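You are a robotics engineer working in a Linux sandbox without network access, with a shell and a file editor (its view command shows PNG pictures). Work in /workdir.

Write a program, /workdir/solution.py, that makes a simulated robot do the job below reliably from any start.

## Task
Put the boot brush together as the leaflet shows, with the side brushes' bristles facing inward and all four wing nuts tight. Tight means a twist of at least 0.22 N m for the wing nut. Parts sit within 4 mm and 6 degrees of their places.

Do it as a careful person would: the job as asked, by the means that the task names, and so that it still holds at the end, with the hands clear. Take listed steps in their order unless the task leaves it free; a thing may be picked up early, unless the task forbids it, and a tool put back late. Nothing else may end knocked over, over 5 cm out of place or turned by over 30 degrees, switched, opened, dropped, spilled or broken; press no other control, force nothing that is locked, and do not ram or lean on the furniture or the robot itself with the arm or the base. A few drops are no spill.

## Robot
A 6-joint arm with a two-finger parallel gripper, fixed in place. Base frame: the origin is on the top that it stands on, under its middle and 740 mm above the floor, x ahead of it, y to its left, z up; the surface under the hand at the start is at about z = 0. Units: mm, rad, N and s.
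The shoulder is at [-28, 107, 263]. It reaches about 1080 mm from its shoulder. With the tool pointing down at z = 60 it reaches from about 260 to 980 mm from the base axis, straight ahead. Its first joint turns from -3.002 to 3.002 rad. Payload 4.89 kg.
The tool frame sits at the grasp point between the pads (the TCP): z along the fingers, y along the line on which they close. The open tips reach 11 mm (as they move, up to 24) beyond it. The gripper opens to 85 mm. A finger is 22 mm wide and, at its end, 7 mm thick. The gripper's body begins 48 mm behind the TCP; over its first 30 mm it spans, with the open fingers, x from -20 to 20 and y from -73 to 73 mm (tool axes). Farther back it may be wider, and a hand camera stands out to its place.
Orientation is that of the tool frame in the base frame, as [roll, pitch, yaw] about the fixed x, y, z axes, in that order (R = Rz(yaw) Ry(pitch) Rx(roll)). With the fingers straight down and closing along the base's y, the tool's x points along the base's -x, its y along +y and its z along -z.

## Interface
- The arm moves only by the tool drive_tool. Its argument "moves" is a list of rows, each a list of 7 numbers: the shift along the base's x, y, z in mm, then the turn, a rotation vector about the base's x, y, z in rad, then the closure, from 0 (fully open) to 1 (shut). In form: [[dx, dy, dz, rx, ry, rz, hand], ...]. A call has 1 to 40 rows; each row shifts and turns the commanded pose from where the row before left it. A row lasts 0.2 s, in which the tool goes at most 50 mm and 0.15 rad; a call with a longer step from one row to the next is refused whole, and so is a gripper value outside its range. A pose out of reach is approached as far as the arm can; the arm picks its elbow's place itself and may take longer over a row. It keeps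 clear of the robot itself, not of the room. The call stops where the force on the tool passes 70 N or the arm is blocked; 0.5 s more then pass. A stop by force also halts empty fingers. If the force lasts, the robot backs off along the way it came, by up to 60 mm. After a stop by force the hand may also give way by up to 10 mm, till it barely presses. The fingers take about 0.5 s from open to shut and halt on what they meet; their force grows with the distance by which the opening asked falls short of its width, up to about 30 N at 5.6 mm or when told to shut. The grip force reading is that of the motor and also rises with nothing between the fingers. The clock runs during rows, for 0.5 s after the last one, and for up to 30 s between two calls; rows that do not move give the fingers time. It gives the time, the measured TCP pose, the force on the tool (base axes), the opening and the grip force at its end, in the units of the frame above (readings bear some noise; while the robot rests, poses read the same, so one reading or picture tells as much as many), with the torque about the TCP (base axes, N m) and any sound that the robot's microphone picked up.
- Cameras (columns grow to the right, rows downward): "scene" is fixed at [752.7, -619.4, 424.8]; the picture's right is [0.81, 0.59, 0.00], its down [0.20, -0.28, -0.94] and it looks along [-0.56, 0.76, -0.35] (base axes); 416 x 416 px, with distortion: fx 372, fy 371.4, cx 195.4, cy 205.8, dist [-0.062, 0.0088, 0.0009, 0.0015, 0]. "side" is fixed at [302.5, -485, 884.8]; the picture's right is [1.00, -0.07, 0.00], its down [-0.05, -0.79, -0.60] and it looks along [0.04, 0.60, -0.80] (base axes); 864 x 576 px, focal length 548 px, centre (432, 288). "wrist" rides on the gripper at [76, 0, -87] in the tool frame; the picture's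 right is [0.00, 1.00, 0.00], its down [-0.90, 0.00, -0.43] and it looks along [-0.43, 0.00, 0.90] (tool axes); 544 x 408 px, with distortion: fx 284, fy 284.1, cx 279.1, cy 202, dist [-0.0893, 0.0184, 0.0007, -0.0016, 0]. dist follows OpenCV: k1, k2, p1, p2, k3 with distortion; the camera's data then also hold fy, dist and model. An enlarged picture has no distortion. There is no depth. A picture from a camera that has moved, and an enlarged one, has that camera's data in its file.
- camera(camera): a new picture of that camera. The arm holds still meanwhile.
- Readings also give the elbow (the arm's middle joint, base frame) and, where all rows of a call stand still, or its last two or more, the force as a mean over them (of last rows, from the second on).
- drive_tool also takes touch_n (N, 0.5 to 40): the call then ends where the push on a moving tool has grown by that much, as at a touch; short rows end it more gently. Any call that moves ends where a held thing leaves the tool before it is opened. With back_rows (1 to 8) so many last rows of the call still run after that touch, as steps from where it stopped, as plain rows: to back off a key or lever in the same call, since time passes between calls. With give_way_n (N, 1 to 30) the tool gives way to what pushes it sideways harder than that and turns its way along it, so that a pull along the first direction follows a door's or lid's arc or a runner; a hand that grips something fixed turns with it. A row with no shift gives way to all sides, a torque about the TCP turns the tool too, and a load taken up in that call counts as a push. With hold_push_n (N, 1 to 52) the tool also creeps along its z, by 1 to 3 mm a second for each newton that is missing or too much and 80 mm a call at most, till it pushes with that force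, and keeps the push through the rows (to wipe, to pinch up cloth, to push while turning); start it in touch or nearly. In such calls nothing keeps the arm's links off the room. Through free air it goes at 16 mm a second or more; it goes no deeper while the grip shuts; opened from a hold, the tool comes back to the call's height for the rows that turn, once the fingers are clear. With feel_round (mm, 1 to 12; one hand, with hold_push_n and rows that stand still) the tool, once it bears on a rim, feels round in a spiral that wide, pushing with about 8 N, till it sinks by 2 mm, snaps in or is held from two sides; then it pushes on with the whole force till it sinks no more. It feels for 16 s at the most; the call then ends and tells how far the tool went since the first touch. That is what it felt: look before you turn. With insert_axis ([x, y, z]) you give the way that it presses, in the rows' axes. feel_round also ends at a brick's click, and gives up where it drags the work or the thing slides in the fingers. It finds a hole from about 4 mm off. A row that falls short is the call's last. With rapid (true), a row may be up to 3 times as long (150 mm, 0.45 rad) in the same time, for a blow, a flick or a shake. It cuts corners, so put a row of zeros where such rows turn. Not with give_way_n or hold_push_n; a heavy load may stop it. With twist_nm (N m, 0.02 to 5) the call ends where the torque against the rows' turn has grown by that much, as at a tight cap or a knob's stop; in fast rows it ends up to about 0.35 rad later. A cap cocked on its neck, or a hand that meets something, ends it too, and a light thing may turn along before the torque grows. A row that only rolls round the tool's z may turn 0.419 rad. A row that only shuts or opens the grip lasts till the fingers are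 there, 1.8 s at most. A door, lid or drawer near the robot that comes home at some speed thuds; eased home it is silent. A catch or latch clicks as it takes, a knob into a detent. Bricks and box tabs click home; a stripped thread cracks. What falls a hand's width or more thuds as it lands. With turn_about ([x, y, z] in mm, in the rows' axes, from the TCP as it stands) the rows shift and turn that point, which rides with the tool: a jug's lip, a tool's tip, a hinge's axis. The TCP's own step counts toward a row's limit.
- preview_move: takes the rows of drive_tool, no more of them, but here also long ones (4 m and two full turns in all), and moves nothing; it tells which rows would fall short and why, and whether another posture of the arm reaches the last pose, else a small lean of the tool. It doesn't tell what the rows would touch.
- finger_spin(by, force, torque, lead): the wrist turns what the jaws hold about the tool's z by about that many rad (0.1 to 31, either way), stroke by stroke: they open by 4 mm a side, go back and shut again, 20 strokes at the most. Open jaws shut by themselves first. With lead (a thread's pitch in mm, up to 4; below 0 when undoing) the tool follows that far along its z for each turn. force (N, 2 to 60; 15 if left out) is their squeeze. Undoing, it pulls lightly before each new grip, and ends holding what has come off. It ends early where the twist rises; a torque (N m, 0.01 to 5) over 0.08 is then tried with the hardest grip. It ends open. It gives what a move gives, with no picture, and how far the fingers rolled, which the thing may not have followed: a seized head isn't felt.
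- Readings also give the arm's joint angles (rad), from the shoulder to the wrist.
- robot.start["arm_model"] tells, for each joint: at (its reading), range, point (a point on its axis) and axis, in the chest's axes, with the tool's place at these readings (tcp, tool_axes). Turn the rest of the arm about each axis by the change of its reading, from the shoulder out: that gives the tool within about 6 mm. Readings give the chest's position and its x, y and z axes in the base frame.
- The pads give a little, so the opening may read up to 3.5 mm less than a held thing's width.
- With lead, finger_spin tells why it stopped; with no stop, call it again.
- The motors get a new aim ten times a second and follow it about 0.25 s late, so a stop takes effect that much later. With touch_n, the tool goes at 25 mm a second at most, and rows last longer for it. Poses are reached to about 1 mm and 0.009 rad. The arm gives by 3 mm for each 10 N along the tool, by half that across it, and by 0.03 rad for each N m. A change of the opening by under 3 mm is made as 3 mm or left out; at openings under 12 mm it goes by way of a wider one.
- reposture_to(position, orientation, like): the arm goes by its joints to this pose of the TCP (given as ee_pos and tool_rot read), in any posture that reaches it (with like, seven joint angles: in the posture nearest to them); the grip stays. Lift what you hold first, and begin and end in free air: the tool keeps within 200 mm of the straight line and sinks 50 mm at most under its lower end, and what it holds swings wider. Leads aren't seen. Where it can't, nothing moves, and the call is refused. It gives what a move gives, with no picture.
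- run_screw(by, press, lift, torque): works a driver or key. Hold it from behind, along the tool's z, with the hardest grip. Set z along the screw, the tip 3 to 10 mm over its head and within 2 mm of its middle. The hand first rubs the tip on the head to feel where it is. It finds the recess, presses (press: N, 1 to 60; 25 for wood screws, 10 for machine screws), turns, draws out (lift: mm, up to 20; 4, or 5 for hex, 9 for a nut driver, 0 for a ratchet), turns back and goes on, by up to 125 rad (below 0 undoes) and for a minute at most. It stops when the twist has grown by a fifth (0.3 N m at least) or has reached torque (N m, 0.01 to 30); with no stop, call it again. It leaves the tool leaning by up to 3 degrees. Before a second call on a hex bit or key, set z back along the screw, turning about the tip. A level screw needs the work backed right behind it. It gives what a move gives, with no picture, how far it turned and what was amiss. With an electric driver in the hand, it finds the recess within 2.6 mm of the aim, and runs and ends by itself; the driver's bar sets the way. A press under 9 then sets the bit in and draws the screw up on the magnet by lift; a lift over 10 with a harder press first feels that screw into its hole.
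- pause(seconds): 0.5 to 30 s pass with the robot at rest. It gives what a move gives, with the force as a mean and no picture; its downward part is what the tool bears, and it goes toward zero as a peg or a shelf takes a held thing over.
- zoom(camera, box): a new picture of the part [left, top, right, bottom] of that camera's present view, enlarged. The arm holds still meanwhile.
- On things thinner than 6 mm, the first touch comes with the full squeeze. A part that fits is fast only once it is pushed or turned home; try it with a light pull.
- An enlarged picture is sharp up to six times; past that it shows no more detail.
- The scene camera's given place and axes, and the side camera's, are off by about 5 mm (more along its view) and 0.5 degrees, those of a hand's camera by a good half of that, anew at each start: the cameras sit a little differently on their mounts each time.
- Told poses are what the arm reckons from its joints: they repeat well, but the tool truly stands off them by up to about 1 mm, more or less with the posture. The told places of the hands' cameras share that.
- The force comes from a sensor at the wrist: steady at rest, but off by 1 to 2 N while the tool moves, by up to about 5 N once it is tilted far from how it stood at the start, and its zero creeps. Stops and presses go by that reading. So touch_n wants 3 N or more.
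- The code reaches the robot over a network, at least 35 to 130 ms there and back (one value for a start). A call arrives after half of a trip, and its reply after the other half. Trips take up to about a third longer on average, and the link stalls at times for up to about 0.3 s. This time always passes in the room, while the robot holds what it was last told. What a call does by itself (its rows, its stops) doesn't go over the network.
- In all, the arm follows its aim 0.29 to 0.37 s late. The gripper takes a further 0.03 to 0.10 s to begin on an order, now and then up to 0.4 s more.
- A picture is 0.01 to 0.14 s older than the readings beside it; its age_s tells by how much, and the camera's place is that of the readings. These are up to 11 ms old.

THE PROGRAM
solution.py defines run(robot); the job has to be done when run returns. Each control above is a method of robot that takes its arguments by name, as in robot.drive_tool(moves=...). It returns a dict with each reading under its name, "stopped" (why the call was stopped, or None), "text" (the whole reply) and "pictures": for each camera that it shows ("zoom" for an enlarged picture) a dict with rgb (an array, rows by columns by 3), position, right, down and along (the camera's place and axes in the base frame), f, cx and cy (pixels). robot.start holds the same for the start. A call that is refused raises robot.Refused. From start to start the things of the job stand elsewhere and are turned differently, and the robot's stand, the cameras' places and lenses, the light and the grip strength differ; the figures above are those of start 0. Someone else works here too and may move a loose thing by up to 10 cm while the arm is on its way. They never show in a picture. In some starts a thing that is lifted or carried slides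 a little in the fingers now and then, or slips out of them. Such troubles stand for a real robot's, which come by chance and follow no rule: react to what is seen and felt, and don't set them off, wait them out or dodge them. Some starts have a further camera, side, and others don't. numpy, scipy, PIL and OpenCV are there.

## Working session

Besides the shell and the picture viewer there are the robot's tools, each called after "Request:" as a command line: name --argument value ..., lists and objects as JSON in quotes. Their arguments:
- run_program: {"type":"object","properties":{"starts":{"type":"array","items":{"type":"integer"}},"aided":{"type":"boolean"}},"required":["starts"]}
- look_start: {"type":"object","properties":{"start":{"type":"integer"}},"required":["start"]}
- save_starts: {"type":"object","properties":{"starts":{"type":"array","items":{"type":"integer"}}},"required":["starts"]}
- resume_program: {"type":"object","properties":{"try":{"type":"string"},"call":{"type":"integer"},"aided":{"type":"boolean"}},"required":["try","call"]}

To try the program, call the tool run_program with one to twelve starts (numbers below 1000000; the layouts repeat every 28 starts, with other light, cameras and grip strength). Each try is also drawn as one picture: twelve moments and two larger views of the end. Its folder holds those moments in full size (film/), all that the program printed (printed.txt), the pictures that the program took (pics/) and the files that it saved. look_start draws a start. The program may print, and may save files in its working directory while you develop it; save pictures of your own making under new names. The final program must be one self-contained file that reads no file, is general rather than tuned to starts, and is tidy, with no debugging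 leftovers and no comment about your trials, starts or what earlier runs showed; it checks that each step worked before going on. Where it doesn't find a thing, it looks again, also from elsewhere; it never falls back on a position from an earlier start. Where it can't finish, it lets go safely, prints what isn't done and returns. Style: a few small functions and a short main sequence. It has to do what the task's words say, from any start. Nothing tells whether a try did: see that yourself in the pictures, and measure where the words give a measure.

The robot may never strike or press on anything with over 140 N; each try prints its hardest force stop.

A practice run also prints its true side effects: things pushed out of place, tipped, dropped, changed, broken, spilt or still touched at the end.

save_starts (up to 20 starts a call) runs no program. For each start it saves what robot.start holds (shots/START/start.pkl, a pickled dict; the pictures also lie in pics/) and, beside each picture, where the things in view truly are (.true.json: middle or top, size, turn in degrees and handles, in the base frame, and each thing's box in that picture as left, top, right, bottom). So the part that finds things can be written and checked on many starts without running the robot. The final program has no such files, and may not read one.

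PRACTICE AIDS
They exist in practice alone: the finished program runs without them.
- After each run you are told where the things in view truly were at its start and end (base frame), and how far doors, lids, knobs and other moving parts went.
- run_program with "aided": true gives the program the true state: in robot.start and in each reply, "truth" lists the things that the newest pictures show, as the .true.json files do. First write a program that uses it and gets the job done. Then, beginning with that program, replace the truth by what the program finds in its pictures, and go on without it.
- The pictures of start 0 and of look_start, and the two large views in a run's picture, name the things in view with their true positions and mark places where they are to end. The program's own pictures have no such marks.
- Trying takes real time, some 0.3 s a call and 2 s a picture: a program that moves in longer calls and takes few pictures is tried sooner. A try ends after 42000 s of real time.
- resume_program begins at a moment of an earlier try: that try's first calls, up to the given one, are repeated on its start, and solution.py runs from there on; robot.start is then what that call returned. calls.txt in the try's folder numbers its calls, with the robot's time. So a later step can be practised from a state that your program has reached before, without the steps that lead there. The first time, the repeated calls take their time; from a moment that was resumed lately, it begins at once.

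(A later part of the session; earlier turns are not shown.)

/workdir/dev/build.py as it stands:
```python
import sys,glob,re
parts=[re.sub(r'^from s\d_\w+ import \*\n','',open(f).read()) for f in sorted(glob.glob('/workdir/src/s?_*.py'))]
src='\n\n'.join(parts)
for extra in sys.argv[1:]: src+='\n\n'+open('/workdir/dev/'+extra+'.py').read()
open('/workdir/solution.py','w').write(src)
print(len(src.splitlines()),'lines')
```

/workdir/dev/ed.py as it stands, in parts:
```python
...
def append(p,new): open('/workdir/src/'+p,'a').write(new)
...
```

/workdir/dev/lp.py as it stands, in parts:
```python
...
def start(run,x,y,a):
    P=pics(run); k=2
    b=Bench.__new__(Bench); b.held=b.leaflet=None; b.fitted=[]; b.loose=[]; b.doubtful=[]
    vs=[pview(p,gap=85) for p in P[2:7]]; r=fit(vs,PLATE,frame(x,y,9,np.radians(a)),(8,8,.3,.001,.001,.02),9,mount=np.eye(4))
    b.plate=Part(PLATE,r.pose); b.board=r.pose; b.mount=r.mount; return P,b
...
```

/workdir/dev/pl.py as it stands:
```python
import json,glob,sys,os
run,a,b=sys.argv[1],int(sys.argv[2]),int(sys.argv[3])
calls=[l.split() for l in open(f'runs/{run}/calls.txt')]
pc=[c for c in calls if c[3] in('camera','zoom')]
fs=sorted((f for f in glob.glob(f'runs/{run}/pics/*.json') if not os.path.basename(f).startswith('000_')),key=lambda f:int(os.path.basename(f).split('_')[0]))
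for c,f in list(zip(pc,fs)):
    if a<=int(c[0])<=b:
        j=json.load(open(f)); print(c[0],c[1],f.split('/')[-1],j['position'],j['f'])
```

Request:
run_program --starts '[381,399,400,414,416,419]'

```text
start 381: the program ran to its end; ended at 1947 s after 1139 calls; force stops 0; side effects: none; picture: runs/052_start381/film.png
truly, at the start (base frame, mm): mud scraper bar middle [607.0, -200.0, 29.0], turned 116.0 degrees; sole brush middle [366.0, -16.0, 28.0], turned -45.0 degrees; sole brush middle [182.0, 147.0, 28.0], turned -45.0 degrees; sole brush middle [443.0, -270.0, 24.0], turned 89.0 degrees; spacer rail middle [357.0, 244.0, 24.0], turned -45.0 degrees; side brush middle [300.0, 301.0, 32.0], turned -45.0 degrees; top bar middle [244.0, 357.0, 15.0], turned -45.0 degrees; spacer rail middle [626.0, -25.0, 24.0], turned -45.0 degrees; side brush middle [683.0, -81.0, 32.0], turned 135.0 degrees; top bar middle [739.0, -138.0, 15.0], turned -45.0 degrees; wing nut middle [160.0, 293.0, 18.0], turned -16.0 degrees; wing nut middle [84.0, 168.0, 9.0], turned 169.0 degrees; wing nut middle [223.0, 248.0, 18.0], turned -52.0 degrees; wing nut middle [285.0, 147.0, 18.0], turned -106.0 degrees
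truly, at the end (base frame, mm): mud scraper bar middle [421.0, 38.0, 37.0], turned -45.0 degrees; sole brush middle [481.0, 98.0, 36.0], turned 135.0 degrees; sole brush middle [515.0, 133.0, 36.0], turned -45.0 degrees; sole brush middle [446.0, 65.0, 36.0], turned -45.0 degrees; spacer rail middle [407.0, 173.0, 46.0], turned -45.0 degrees; side brush middle [417.0, 162.0, 83.0], turned -45.0 degrees; top bar middle [406.0, 173.0, 112.0], turned -45.0 degrees; spacer rail middle [556.0, 25.0, 46.0], turned -44.0 degrees; side brush middle [545.0, 35.0, 83.0], turned 135.0 degrees; top bar middle [556.0, 26.0, 112.0], turned -45.0 degrees; wing nut middle [589.0, 59.0, 128.0], turned -19.0 degrees; wing nut middle [521.0, -9.0, 128.0], turned -21.0 degrees; wing nut middle [441.0, 207.0, 128.0], turned -163.0 degrees; wing nut middle [373.0, 139.0, 128.0], turned -173.0 degrees; boot brush plate middle [470.0, 88.0, 67.0], turned -45.0 degrees; blue work board middle [442.0, 60.0, 5.0], turned -45.0 degrees
Setback: a move ended early (stopped in row 2: the held thing left the tool; the commanded pose is now the measured one)
Setback: a move ended early (stopped in row 2: the held thing left the tool; the commanded pose is now the measured one)
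The boot brush is assembled.
real 3234 s, cpu 584 s, sim 1946 s, 163 pictures

start 399: the program ran to its end; ended at 1614 s after 1065 calls; force stops 0; side effects: none; picture: runs/052_start399/film.png
truly, at the start (base frame, mm): mud scraper bar middle [456.0, -25.0, 29.0], turned -45.0 degrees; sole brush middle [224.0, 125.0, 28.0], turned -45.0 degrees; sole brush middle [41.0, 288.0, 28.0], turned -45.0 degrees; sole brush middle [367.0, -104.0, 26.0], turned 115.0 degrees; spacer rail middle [216.0, 385.0, 24.0], turned -45.0 degrees; side brush middle [159.0, 442.0, 32.0], turned -45.0 degrees; top bar middle [103.0, 498.0, 15.0], turned -45.0 degrees; spacer rail middle [484.0, 117.0, 24.0], turned -45.0 degrees; side brush middle [541.0, 60.0, 32.0], turned 135.0 degrees; top bar middle [598.0, 3.0, 15.0], turned -45.0 degrees; wing nut middle [-1.0, 430.0, 18.0], turned -144.0 degrees; wing nut middle [50.0, 398.0, 18.0], turned 69.0 degrees; wing nut middle [92.0, 339.0, 19.0], turned 45.0 degrees; wing nut middle [153.0, 299.0, 18.0], turned -179.0 degrees; boot brush plate middle [329.0, 230.0, 67.0], turned -45.0 degrees
truly, at the end (base frame, mm): mud scraper bar middle [277.0, 179.0, 37.0], turned -45.0 degrees; sole brush middle [339.0, 241.0, 36.0], turned -45.0 degrees; sole brush middle [372.0, 275.0, 36.0], turned -45.0 degrees; sole brush middle [305.0, 206.0, 36.0], turned -45.0 degrees; spacer rail middle [265.0, 315.0, 46.0], turned -45.0 degrees; side brush middle [276.0, 304.0, 83.0], turned -45.0 degrees; top bar middle [265.0, 316.0, 112.0], turned -45.0 degrees; spacer rail middle [414.0, 166.0, 46.0], turned -45.0 degrees; side brush middle [404.0, 177.0, 83.0], turned 135.0 degrees; top bar middle [414.0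, 167.0, 112.0], turned -45.0 degrees; wing nut middle [447.0, 200.0, 128.0], turned 9.0 degrees; wing nut middle [379.0, 133.0, 128.0], turned 11.0 degrees; wing nut middle [231.0, 281.0, 128.0], turned -133.0 degrees; wing nut middle [299.0, 349.0, 128.0], turned 44.0 degrees; boot brush plate middle [328.0, 230.0, 67.0], turned -45.0 degrees; blue work board middle [301.0, 202.0, 5.0], turned -45.0 degrees
Setback: the side brush has moved
The boot brush is assembled.
real 2794 s, cpu 481 s, sim 1614 s, 132 pictures

start 400: the program ran to its end; ended at 1613 s after 995 calls; force stops 0; side effects: none; picture: runs/052_start400/film.png
truly, at the start (base frame, mm): mud scraper bar middle [456.0, -25.0, 29.0], turned -45.0 degrees; sole brush middle [224.0, 125.0, 28.0], turned -45.0 degrees; sole brush middle [41.0, 288.0, 28.0], turned -45.0 degrees; sole brush middle [386.0, -152.0, 26.0], turned 48.0 degrees; spacer rail middle [216.0, 385.0, 24.0], turned -45.0 degrees; side brush middle [159.0, 442.0, 32.0], turned -45.0 degrees; top bar middle [103.0, 498.0, 15.0], turned -45.0 degrees; spacer rail middle [479.0, 109.0, 24.0], turned 128.0 degrees; side brush middle [597.0, 92.0, 32.0], turned 131.0 degrees; top bar middle [544.0, -15.0, 15.0], turned -150.0 degrees; wing nut middle [33.0, 430.0, 18.0], turned -18.0 degrees; wing nut middle [-68.0, 296.0, 9.0], turned 79.0 degrees; wing nut middle [100.0, 350.0, 18.0], turned -178.0 degrees; wing nut middle [163.0, 310.0, 18.0], turned -51.0 degrees; boot brush leaflet middle [503.0, 395.0, 133.0], turned -45.0 degrees; boot brush plate middle [329.0, 230.0, 67.0], turned -45.0 degrees
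truly, at the end (base frame, mm): mud scraper bar middle [278.0, 179.0, 37.0], turned 135.0 degrees; sole brush middle [341.0, 240.0, 36.0], turned -46.0 degrees; sole brush middle [374.0, 274.0, 36.0], turned 135.0 degrees; sole brush middle [306.0, 206.0, 36.0], turned -46.0 degrees; spacer rail middle [267.0, 315.0, 46.0], turned -45.0 degrees; side brush middle [277.0, 304.0, 83.0], turned -45.0 degrees; top bar middle [267.0, 315.0, 112.0], turned -45.0 degrees; spacer rail middle [414.0, 165.0, 46.0], turned 134.0 degrees; side brush middle [404.0, 175.0, 83.0], turned 134.0 degrees; top bar middle [413.0, 165.0, 112.0], turned 135.0 degrees; wing nut middle [380.0, 132.0, 128.0], turned 13.0 degrees; wing nut middle [448.0, 199.0, 128.0], turned -177.0 degrees; wing nut middle [301.0, 349.0, 128.0], turned -142.0 degrees; wing nut middle [232.0, 282.0, 128.0], turned -133.0 degrees; boot brush plate middle [330.0, 230.0, 67.0], turned -45.0 degrees; blue work board middle [301.0, 202.0, 5.0], turned -45.0 degrees
The boot brush is assembled.
real 2653 s, cpu 244 s, sim 1613 s, 113 pictures

start 414: the program ran to its end; ended at 1743 s after 1061 calls; force stops 0; side effects: none; picture: runs/052_start414/film.png
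truly, at the start (base frame, mm): mud scraper bar middle [471.0, -34.0, 29.0], turned 144.0 degrees; sole brush middle [260.0, 90.0, 28.0], turned -45.0 degrees; sole brush middle [76.0, 253.0, 28.0], turned -45.0 degrees; sole brush middle [393.0, -173.0, 25.0], turned -170.0 degrees; spacer rail middle [236.0, 341.0, 24.0], turned 147.0 degrees; side brush middle [194.0, 407.0, 32.0], turned -45.0 degrees; top bar middle [138.0, 463.0, 15.0], turned -45.0 degrees; spacer rail middle [520.0, 81.0, 24.0], turned -45.0 degrees; side brush middle [576.0, 24.0, 32.0], turned 135.0 degrees; top bar middle [633.0, -32.0, 15.0], turned -45.0 degrees; wing nut middle [6.0, 258.0, 9.0], turned 128.0 degrees; wing nut middle [-30.0, 358.0, 8.0], turned 29.0 degrees; wing nut middle [41.0, 376.0, 18.0], turned 46.0 degrees; wing nut middle [166.0, 265.0, 19.0], turned 45.0 degrees; boot brush leaflet middle [527.0, 357.0, 133.0], turned -45.0 degrees; boot brush plate middle [364.0, 194.0, 67.0], turned -45.0 degrees
truly, at the end (base frame, mm): mud scraper bar middle [313.0, 144.0, 37.0], turned -46.0 degrees; sole brush middle [376.0, 205.0, 36.0], turned 134.0 degrees; sole brush middle [409.0, 239.0, 36.0], turned 135.0 degrees; sole brush middle [341.0, 172.0, 36.0], turned 134.0 degrees; spacer rail middle [302.0, 281.0, 46.0], turned 134.0 degrees; side brush middle [313.0, 270.0, 83.0], turned -46.0 degrees; top bar middle [303.0, 281.0, 112.0], turned -46.0 degrees; spacer rail middle [449.0, 131.0, 46.0], turned -46.0 degrees; side brush middle [440.0, 141.0, 83.0], turned 134.0 degrees; top bar middle [449.0, 130.0, 112.0], turned -46.0 degrees; wing nut middle [415.0, 97.0, 128.0], turned -3.0 degrees; wing nut middle [484.0, 164.0, 128.0], turned 10.0 degrees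; wing nut middle [337.0, 314.0, 128.0], turned -143.0 degrees; wing nut middle [268.0, 247.0, 128.0], turned 16.0 degrees; boot brush plate middle [365.0, 195.0, 67.0], turned -46.0 degrees; blue work board middle [336.0, 166.0, 5.0], turned -45.0 degrees
Setback: the sole brush has moved
The boot brush is assembled.
real 2903 s, cpu 403 s, sim 1743 s, 138 pictures

start 416: the program ran to its end; ended at 1545 s after 989 calls; force stops 0; side effects: none; picture: runs/052_start416/film.png
truly, at the start (base frame, mm): mud scraper bar middle [491.0, -60.0, 29.0], turned -45.0 degrees; sole brush middle [260.0, 90.0, 28.0], turned -45.0 degrees; sole brush middle [76.0, 253.0, 28.0], turned -45.0 degrees; sole brush middle [416.0, -158.0, 26.0], turned 1.0 degrees; spacer rail middle [251.0, 350.0, 24.0], turned -45.0 degrees; side brush middle [231.0, 430.0, 32.0], turned 141.0 degrees; top bar middle [138.0, 463.0, 15.0], turned -45.0 degrees; spacer rail middle [520.0, 81.0, 24.0], turned -45.0 degrees; side brush middle [576.0, 24.0, 32.0], turned 135.0 degrees; top bar middle [687.0, 22.0, 15.0], turned -32.0 degrees; wing nut middle [-21.0, 291.0, 8.0], turned 126.0 degrees; wing nut middle [88.0, 343.0, 19.0], turned 45.0 degrees; wing nut middle [-2.0, 372.0, 18.0], turned -138.0 degrees; wing nut middle [185.0, 257.0, 18.0], turned -70.0 degrees; boot brush leaflet middle [527.0, 357.0, 133.0], turned -45.0 degrees; boot brush plate middle [364.0, 194.0, 67.0], turned -45.0 degrees
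truly, at the end (base frame, mm): mud scraper bar middle [314.0, 144.0, 37.0], turned -45.0 degrees; sole brush middle [376.0, 206.0, 36.0], turned 135.0 degrees; sole brush middle [410.0, 239.0, 36.0], turned -45.0 degrees; sole brush middle [341.0, 172.0, 36.0], turned -45.0 degrees; spacer rail middle [301.0, 280.0, 46.0], turned -45.0 degrees; side brush middle [312.0, 270.0, 83.0], turned -45.0 degrees; top bar middle [301.0, 281.0, 112.0], turned -45.0 degrees; spacer rail middle [450.0, 132.0, 46.0], turned -45.0 degrees; side brush middle [440.0, 143.0, 83.0], turned 134.0 degrees; top bar middle [449.0, 132.0, 112.0], turned -45.0 degrees; wing nut middle [415.0, 98.0, 128.0], turned 164.0 degrees; wing nut middle [267.0, 246.0, 128.0], turned -171.0 degrees; wing nut middle [483.0, 165.0, 128.0], turned -172.0 degrees; wing nut middle [335.0, 314.0, 128.0], turned -137.0 degrees; boot brush plate middle [365.0, 195.0, 67.0], turned -45.0 degrees; blue work board middle [336.0, 167.0, 5.0], turned -45.0 degrees
The boot brush is assembled.
real 2591 s, cpu 218 s, sim 1545 s, 113 pictures

start 419: the program ran to its end; ended at 1543 s after 989 calls; force stops 0; side effects: none; picture: runs/052_start419/film.png
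truly, at the start (base frame, mm): mud scraper bar middle [489.0, -49.0, 29.0], turned 121.0 degrees; sole brush middle [224.0, 125.0, 28.0], turned -45.0 degrees; sole brush middle [41.0, 288.0, 28.0], turned -45.0 degrees; sole brush middle [332.0, -112.0, 25.0], turned -98.0 degrees; spacer rail middle [216.0, 385.0, 24.0], turned -45.0 degrees; side brush middle [173.0, 441.0, 32.0], turned 146.0 degrees; top bar middle [103.0, 498.0, 15.0], turned -45.0 degrees; spacer rail middle [484.0, 117.0, 24.0], turned -45.0 degrees; side brush middle [562.0, 86.0, 32.0], turned 148.0 degrees; top bar middle [598.0, 3.0, 15.0], turned -45.0 degrees; wing nut middle [-6.0, 430.0, 18.0], turned -138.0 degrees; wing nut middle [30.0, 384.0, 18.0], turned -111.0 degrees; wing nut middle [79.0, 344.0, 18.0], turned 10.0 degrees; wing nut middle [131.0, 300.0, 19.0], turned 45.0 degrees; boot brush leaflet middle [491.0, 392.0, 133.0], turned -45.0 degrees; boot brush plate middle [329.0, 230.0, 67.0], turned -45.0 degrees
truly, at the end (base frame, mm): mud scraper bar middle [278.0, 177.0, 37.0], turned -45.0 degrees; sole brush middle [339.0, 240.0, 36.0], turned 135.0 degrees; sole brush middle [373.0, 274.0, 36.0], turned -45.0 degrees; sole brush middle [305.0, 206.0, 36.0], turned 135.0 degrees; spacer rail middle [264.0, 314.0, 46.0], turned -45.0 degrees; side brush middle [275.0, 304.0, 83.0], turned -45.0 degrees; top bar middle [265.0, 315.0, 112.0], turned -45.0 degrees; spacer rail middle [414.0, 166.0, 46.0], turned -45.0 degrees; side brush middle [403.0, 175.0, 83.0], turned 134.0 degrees; top bar middle [412.0, 165.0, 112.0], turned -45.0 degrees; wing nut middle [447.0, 199.0, 128.0], turned -169.0 degrees; wing nut middle [379.0, 131.0, 128.0], turned -171.0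 degrees; wing nut middle [299.0, 348.0, 128.0], turned -141.0 degrees; wing nut middle [231.0, 280.0, 128.0], turned 44.0 degrees; boot brush plate middle [328.0, 229.0, 67.0], turned -45.0 degrees; blue work board middle [300.0, 201.0, 5.0], turned -45.0 degrees
The boot brush is assembled.
real 2592 s, cpu 217 s, sim 1543 s, 110 pictures
```

```bash
cd /workdir; for s in 381 399 400 414 416 419; do echo "== $s"; grep -E "REARRANGE|SETBACK|PUSH|INSPECT-FAILED" runs/052_start$s/log.txt | sed 's/(stopped in row.*one)//' | cut -c1-130; done; python3 dev/pl.py 044_start381 150 215; sed -n 168,200p runs/044_start381/calls.txt | tr '\n' ';'
```

```text
== 381
 516.8 SETBACK a move ended early  lift/pick_up/take/fit_bar/do_step/<lambda>/persist/assemble/
 815.5 REARRANGE wing(-172,-87,-1.1|-61|88) True gap 28.0 -> wing(-201,-45,-0.0|100|23)
1010.4 SETBACK a move ended early  lift/pick_up/rearrange/rearrange/take/fit_nut/do_step/<lambd
1204.8 REARRANGE wing(-286,-70,-1.3|1|89) True gap 28.0 -> wing(-279,-43,0.0|124|24)
1415.8 REARRANGE wing(-326,-219,-9.0|-146|90) True gap 11.6 -> wing(-275,-44,0.0|-56|90)
1508.5 REARRANGE wing(-274,-59,-0.1|-49|89) True gap 28.0 -> wing(-201,-44,0.0|79|23)
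1705.5 REARRANGE wing(-362,-73,-0.0|29|89) True gap 28.4 -> wing(-318,12,0.0|124|23)
== 399
 441.5 SETBACK the side brush has moved pick_up/take/fit_bar/do_step/<lambda>/persist/assemble/_run_
 958.8 REARRANGE wing(-171,-73,-1.4|-133|89) True gap 28.0 -> wing(-202,-45,0.0|100|23)
1166.7 REARRANGE wing(-318,-75,-0.8|114|90) True gap 28.0 -> wing(-282,-101,-0.0|79|24)
1385.2 REARRANGE wing(-374,-85,-0.0|-98|89) True gap 28.0 -> wing(-322,-99,0.0|100|23)
== 400
 660.9 REARRANGE wing(-171,-60,-1.1|-5|89) True gap 17.6 -> wing(-200,21,0.0|-5|90)
 717.9 REARRANGE wing(-202,14,-0.8|1|90) True gap 28.5 -> wing(-282,10,-0.0|79|23)
 937.0 REARRANGE wing(-244,-76,-0.3|-133|89) True gap 28.5 -> wing(-239,-44,0.0|145|23)
1177.2 REARRANGE wing(-349,-66,-0.5|27|90) True gap 28.0 -> wing(-321,-46,0.0|79|24)
1380.5 REARRANGE wing(-328,-235,-9.0|124|90) True gap 41.6 -> wing(-320,-157,-0.0|-179|24)
== 414
 108.1 SETBACK the sole brush has moved pick_up/take/fit_bar/do_step/<lambda>/persist/assemble/_run_
 957.3 REARRANGE wing(-358,-102,-0.7|91|90) True gap 28.0 -> wing(-319,-102,0.0|125|24)
1173.0 REARRANGE wing(-296,-214,-9.3|173|89) True gap 12.0 -> wing(-325,-108,0.0|128|89)
1238.0 REARRANGE wing(-320,-102,-0.3|-135|88) True gap 28.0 -> wing(-278,-47,0.0|125|22)
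1475.5 REARRANGE wing(-393,-169,-9.7|74|89) True gap 21.6 -> wing(-323,-99,0.0|29|90)
1531.2 REARRANGE wing(-324,-106,0.1|-28|89) True gap 28.0 -> wing(-241,-49,0.0|101|23)
== 416
 837.6 REARRANGE wing(-173,-79,-0.1|-25|89) True gap 28.0 -> wing(-238,-44,0.0|146|23)
1032.7 REARRANGE wing(-340,-206,-9.3|171|90) True gap 22.1 -> wing(-314,-96,0.0|-53|89)
1081.5 REARRANGE wing(-321,-96,-0.0|-120|89) True gap 28.3 -> wing(-238,-44,0.0|145|24)
1274.7 REARRANGE wing(-383,-131,0.4|-91|89) True gap 18.5 -> wing(-315,-106,0.0|-135|90)
1323.4 REARRANGE wing(-316,-104,0.0|-137|90) True gap 28.3 -> wing(-278,-44,0.0|145|24)
== 419
 850.8 REARRANGE wing(-257,-93,-0.4|55|89) True gap 28.1 -> wing(-238,-43,0.0|124|24)
1070.5 REARRANGE wing(-320,-100,-0.9|-65|89) True gap 28.4 -> wing(-278,-99,0.0|145|24)
1279.2 REARRANGE wing(-376,-94,-0.0|-93|89) True gap 17.6 -> wing(-315,-105,-0.0|-137|89)
1325.6 REARRANGE wing(-316,-102,-0.9|-137|89) True gap 28.4 -> wing(-278,-44,-0.0|145|23)
159 281.9 184_wrist.json [371.4, 140.1, 202.9] 284.0
162 288.7 187_wrist.json [342.0, 199.8, 263.7] 284.0
165 290.6 190_wrist.json [370.7, 285.1, 264.0] 284.0
170 299.4 196_wrist.json [302.6, 190.3, 193.1] 284.0
178 324.3 205_wrist.json [329.1, 356.9, 410.5] 284.0
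179 324.4 206_zoom.json [329.1, 356.9, 410.5] 537.0
182 327.5 209_wrist.json [150.5, 245.1, 404.7] 284.0
183 327.6 210_zoom.json [150.5, 245.1, 404.7] 537.0
189 342.5 217_wrist.json [102.1, 133.1, 410.7] 284.0
190 342.6 218_zoom.json [102.2, 133.1, 410.7] 537.1
193 345.9 221_wrist.json [363.1, -16.6, 410.6] 284.0
194 346.0 222_zoom.json [363.1, -16.5, 410.6] 537.0
197 348.3 225_wrist.json [491.1, 110.3, 410.2] 284.0
198 348.4 226_zoom.json [491.1, 110.2, 410.2] 537.1
201 351.6 229_wrist.json [737.4, -53.4, 409.9] 284.0
202 351.7 230_zoom.json [737.4, -53.3, 410.0] 537.1
205 354.0 233_wrist.json [624.0, -166.0, 410.0] 284.0
206 354.1 234_zoom.json [624.0, -165.9, 410.0] 537.0
209 356.4 238_wrist.json [510.3, -278.5, 410.2] 284.0
210 356.4 239_zoom.json [510.3, -278.5, 410.2] 537.0
213 358.5 242_wrist.json [403.5, -355.8, 409.8] 284.0
214 358.6 243_zoom.json [403.5, -355.8, 409.8] 537.0
168 295.4 s preview_move;169 299.3 s drive_tool;170 299.4 s camera;171 300.3 s drive_tool;172 304.9 s drive_tool;173 306.0 s drive_tool;174 310.9 s drive_tool;175 317.8 s drive_tool;176 317.9 s preview_move;177 324.2 s drive_tool;178 324.3 s camera;179 324.4 s zoom;180 324.8 s preview_move;181 327.4 s drive_tool;182 327.5 s camera;183 327.6 s zoom;184 327.8 s preview_move;185 332.9 s drive_tool;186 338.1 s reposture_to;187 338.2 s preview_move;188 342.5 s drive_tool;189 342.5 s camera;190 342.6 s zoom;191 342.8 s preview_move;192 345.8 s drive_tool;193 345.9 s camera;194 346.0 s zoom;195 346.1 s preview_move;196 348.2 s drive_tool;197 348.3 s camera;198 348.4 s zoom;199 348.5 s preview_move;200 351.6 s drive_tool;
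```

```bash
cd /workdir && grep -v "^ *[0-9.]* fit " runs/052_start381/log.txt | awk '$1>985 && $1<1012' | cut -c1-190; python3 - <<'E'
calls=[l.split() for l in open('/workdir/runs/044_start381/calls.txt')]
seq=[];t=0
for c in calls:
    dt=float(c[1])-t;t=float(c[1])
    if c[3]=='drive_tool': seq.append((int(c[0]),dt))
    else:
        if len(seq)>=7 and c[3]=='camera': print(seq[0][0],' '.join('%.1f'%d for _,d in seq))
        seq=[]
E
cat > solution.py <<'E'
def run(robot):
    print(robot.start["text"][:600])
    robot.camera(camera="scene"); robot.camera(camera="wrist")
E
```

```text
1001.5 #604 drive_tool {'touch_n': 5} ->  [219.3, 246.8, 41.1] F [0.2, 1.4, 1.9] M [-0.22, 0.04, -0.01] gap 43.2  pick_up/rearrange/rearrange/take/fit_nut/do_step/<lambda>/pe
1010.4 #612 drive_tool {} -> stopped in row 2: the held thing left the tool;  [220.1, 244.2, 91.4] F [-0.1, 0.8, 2.1] M [-0.12, 0.01, -0.02] gap 0.0  lift/pick_up/rearrange/rearrange/take/fi
1010.4 SETBACK a move ended early (stopped in row 2: the held thing left the tool; the commanded pose is now the measured one) lift/pick_up/rearrange/rearrange/take/fit_nut/do_step/<lambd
76 1.4 1.2 0.9 0.9 0.9 0.9 0.8 0.9 0.9 2.1 2.1 1.0 3.3 0.9
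116 1.3 0.8 0.9 2.1 8.7 1.0 3.3 0.9
149 1.3 0.9 0.8 0.9 0.9 2.1 8.6 1.0 3.3 0.9
259 1.3 0.9 0.9 0.9 0.8 2.1 7.8 1.1 3.2 0.9
338 1.3 0.9 0.9 2.1 7.7 1.1 3.2 0.9
371 1.4 0.8 0.9 0.9 0.9 2.0 5.0 1.1 3.3 0.8
483 1.3 0.9 0.9 0.9 0.9 0.8 2.1 5.4 1.1 3.3 0.9
524 1.4 0.9 0.8 0.9 0.9 0.9 0.9 0.8 0.9 2.1 2.6 1.1 3.3 0.9
645 1.5 0.9 0.9 0.9 0.8 0.9 2.1 2.7 1.9 3.2 0.9
1510 1.3 1.2 0.9 0.9 0.9 2.1 2.9 1.1 3.3 0.9
```

Request:
resume_program --try "044_start381" --call 172

```text
start 381: the program ran to its end; ended at 305 s after 2 calls; force stops 0; side effects: bb rail0 is still touched; picture: runs/053_start381/film.png
truly, at the start (base frame, mm): mud scraper bar middle [607.0, -200.0, 29.0], turned 116.0 degrees; sole brush middle [366.0, -16.0, 28.0], turned -45.0 degrees; sole brush middle [182.0, 147.0, 28.0], turned -45.0 degrees; sole brush middle [443.0, -270.0, 24.0], turned 89.0 degrees; spacer rail middle [357.0, 244.0, 24.0], turned -45.0 degrees; side brush middle [300.0, 301.0, 32.0], turned -45.0 degrees; top bar middle [244.0, 357.0, 15.0], turned -45.0 degrees; spacer rail middle [626.0, -25.0, 24.0], turned -45.0 degrees; side brush middle [683.0, -81.0, 32.0], turned 135.0 degrees; top bar middle [739.0, -138.0, 15.0], turned -45.0 degrees; wing nut middle [160.0, 293.0, 18.0], turned -16.0 degrees; wing nut middle [84.0, 168.0, 9.0], turned 169.0 degrees; wing nut middle [223.0, 248.0, 18.0], turned -52.0 degrees; wing nut middle [285.0, 147.0, 18.0], turned -106.0 degrees
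truly, at the end (base frame, mm): mud scraper bar middle [607.0, -200.0, 29.0], turned 116.0 degrees; sole brush middle [481.0, 99.0, 36.0], turned 135.0 degrees; sole brush middle [515.0, 133.0, 36.0], turned 135.0 degrees; sole brush middle [446.0, 65.0, 36.0], turned -45.0 degrees; spacer rail middle [349.0, 273.0, 24.0], turned -45.0 degrees; side brush middle [300.0, 301.0, 32.0], turned -45.0 degrees; top bar middle [244.0, 357.0, 15.0], turned -45.0 degrees; spacer rail middle [626.0, -25.0, 24.0], turned -45.0 degrees; side brush middle [683.0, -81.0, 32.0], turned 135.0 degrees; top bar middle [739.0, -138.0, 15.0], turned -45.0 degrees; wing nut middle [162.0, 293.0, 17.0], turned -16.0 degrees; wing nut middle [84.0, 168.0, 9.0], turned 169.0 degrees; wing nut middle [225.0, 246.0, 17.0], turned -52.0 degrees; wing nut middle [286.0, 150.0, 17.0], turned -106.0 degrees; boot brush plate middle [470.0, 88.0, 67.0], turned -45.0 degrees; blue work board middle [442.0, 60.0, 5.0], turned -45.0 degrees
clock: 304.9
ee_pos: [357.1, 242.4, 60.7]
tool_rot: [-3.14, 0.0, -2.363]
wrist_force: [1.8, 1.0, 5.0]
wrist_torque: [-0.01, 0.19, -0.02]
finger_gap: 44.4
grip_force: 0.7
joint angles: [0.328, 0.571, 0.0, 1.944, -0.625, -1.573, 2.691]
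elbow: [274.9, 80.9, 620.8]
joints allow a turn about the tool's z of: [0.349, -5.76]
chest position: [0.1, 0.0, 263.0]
chest axes: [[1.0, 0.0, 0.0], [0.0, 1.0, 0.0], [0.0, 0.0, 1.0]]
stopped in row 20: the force on the tool changed by as much as was asked; the commanded pose now lies on the row's line, as far along as the tool got
```

Request:
resume_program --try "044_start381" --call 653

```text
start 381: the program ran to its end; ended at 1108 s after 2 calls; force stops 0; side effects: none; picture: runs/054_start381/film.png
truly, at the start (base frame, mm): mud scraper bar middle [607.0, -200.0, 29.0], turned 116.0 degrees; sole brush middle [366.0, -16.0, 28.0], turned -45.0 degrees; sole brush middle [182.0, 147.0, 28.0], turned -45.0 degrees; sole brush middle [443.0, -270.0, 24.0], turned 89.0 degrees; spacer rail middle [357.0, 244.0, 24.0], turned -45.0 degrees; side brush middle [300.0, 301.0, 32.0], turned -45.0 degrees; top bar middle [244.0, 357.0, 15.0], turned -45.0 degrees; spacer rail middle [626.0, -25.0, 24.0], turned -45.0 degrees; side brush middle [683.0, -81.0, 32.0], turned 135.0 degrees; top bar middle [739.0, -138.0, 15.0], turned -45.0 degrees; wing nut middle [160.0, 293.0, 18.0], turned -16.0 degrees; wing nut middle [84.0, 168.0, 9.0], turned 169.0 degrees; wing nut middle [223.0, 248.0, 18.0], turned -52.0 degrees; wing nut middle [285.0, 147.0, 18.0], turned -106.0 degrees
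truly, at the end (base frame, mm): mud scraper bar middle [607.0, -200.0, 29.0], turned 116.0 degrees; sole brush middle [481.0, 99.0, 36.0], turned 135.0 degrees; sole brush middle [515.0, 132.0, 36.0], turned 135.0 degrees; sole brush middle [446.0, 65.0, 36.0], turned -45.0 degrees; spacer rail middle [556.0, 25.0, 46.0], turned 135.0 degrees; side brush middle [417.0, 163.0, 84.0], turned -46.0 degrees; top bar middle [406.0, 174.0, 112.0], turned -45.0 degrees; spacer rail middle [407.0, 173.0, 46.0], turned -45.0 degrees; side brush middle [654.0, -1.0, 36.0], turned -133.0 degrees; top bar middle [585.0, 2.0, 53.0], turned 30.0 degrees; wing nut middle [162.0, 293.0, 17.0], turned -16.0 degrees; wing nut middle [84.0, 168.0, 9.0], turned 169.0 degrees; wing nut middle [225.0, 246.0, 17.0], turned -52.0 degrees; wing nut middle [285.0, 150.0, 17.0], turned -106.0 degrees; boot brush plate middle [470.0, 88.0, 67.0], turned -45.0 degrees; blue work board middle [442.0, 60.0, 5.0], turned -45.0 degrees
clock: 1107.5
ee_pos: [550.4, -23.0, 135.0]
tool_rot: [-3.023, -0.358, 0.188]
wrist_force: [0.3, 1.6, 2.1]
mean force: [0.39, 1.47, 2.16]
wrist_torque: [-0.23, 0.13, -0.04]
finger_gap: 32.8
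grip_force: 0.1
joint angles: [-0.487, 0.234, 0.0, 2.372, 2.815, 1.257, 2.478]
elbow: [149.9, -40.1, 676.1]
joints allow a turn about the tool's z of: [0.524, -5.411]
chest position: [0.1, 0.0, 263.0]
chest axes: [[1.0, 0.0, 0.0], [0.0, 1.0, 0.0], [0.0, 0.0, 1.0]]
```

```bash
cd /workdir && python3 dev/build.py && cp solution.py dev/final_f.py && diff dev/final_e.py solution.py | grep '^>' ; awk 'length>130' solution.py | wc -l; python3 -c "import solution"
```

```text
1459 lines
> def pick_up(bench, part, slack=3.0):
>     if arm.feel(tool, 5):
> def wing_grasps(nut):
>     """Grasps along the wings of a lying nut, and how it is turned once the hand has leaned over with it.
> 
>     A wing that slopes down to the ground gives its pad no hold, so that pad passes over it and bears on the hub.
>     """
>     slope = np.arcsin(wings[2]) * np.sign(wings @ level[:3, 1])
>     high_side = np.sign(slope) * (abs(slope) > 0.15)
>     hold = level @ frame(roll=slope - 0.2 * high_side) @ frame(y=6 * high_side)
>     grasps, to_ground = [], level[2, 3] - nut.bottom - 32 * abs(slope) - 1
>     for lean, corner, to_wing in ((0.2, 4.5, 1.5), (0, 12, 0.4), (0.35, 3, 1.5)):
>         width, depth = (28, to_wing) if high_side else (41, to_ground)
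>         tool = hold @ frame(corner, 0, -depth, pitch=lean) @ frame(-11, 0, fingertip(width), pi) @ DOWN
>         grasps.append((inv(nut.pose) @ tool, width))
>     return grasps, frame(pitch=-1.15) @ inv(hold) @ nut.pose
> 
> 
> def wing_overhangs(bench, nut):
>     """Whether a lying nut may have nothing under its lower wing, so that a squeeze along the wings would flick it away."""
>     x, y, _ = min(apply(inv(bench.board) @ nut.pose, [[-20, 0, 16], [20, 0, 16]]), key=lambda tip: tip[2])
>     return abs(x) > 381 or (abs(y + 40) > 151 and nut.bottom > BOARD_TOP / 2)
> def ways_to_move(bench, part):
>     """Grasps, and the part's turn when it is set down: first those that stand it up."""
>     if shape is NUT and not part.is_upright and not wing_overhangs(bench, part):
>         yield wing_grasps(part)
>         yield grasps_of(shape, [flush], (0, 0.4, -0.4, 0.8, -0.8)), frame(roll=rest.tip_over) @ flush.pose
>     yield grasps_of(shape, square, (0, 0.3, -0.3, 0.6, -0.6, 0.9, -0.9)), lying
>         yield grasps_of(shape, slanted, (0, 0.3, -0.3)), lying
>     for grasps, turn in ways_to_move(bench, part):
>             pick_up(bench, part, 30)
>     obstacles, grasps = bench.obstacles(part), next(ways_to_move(bench, part))[0]
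0
```

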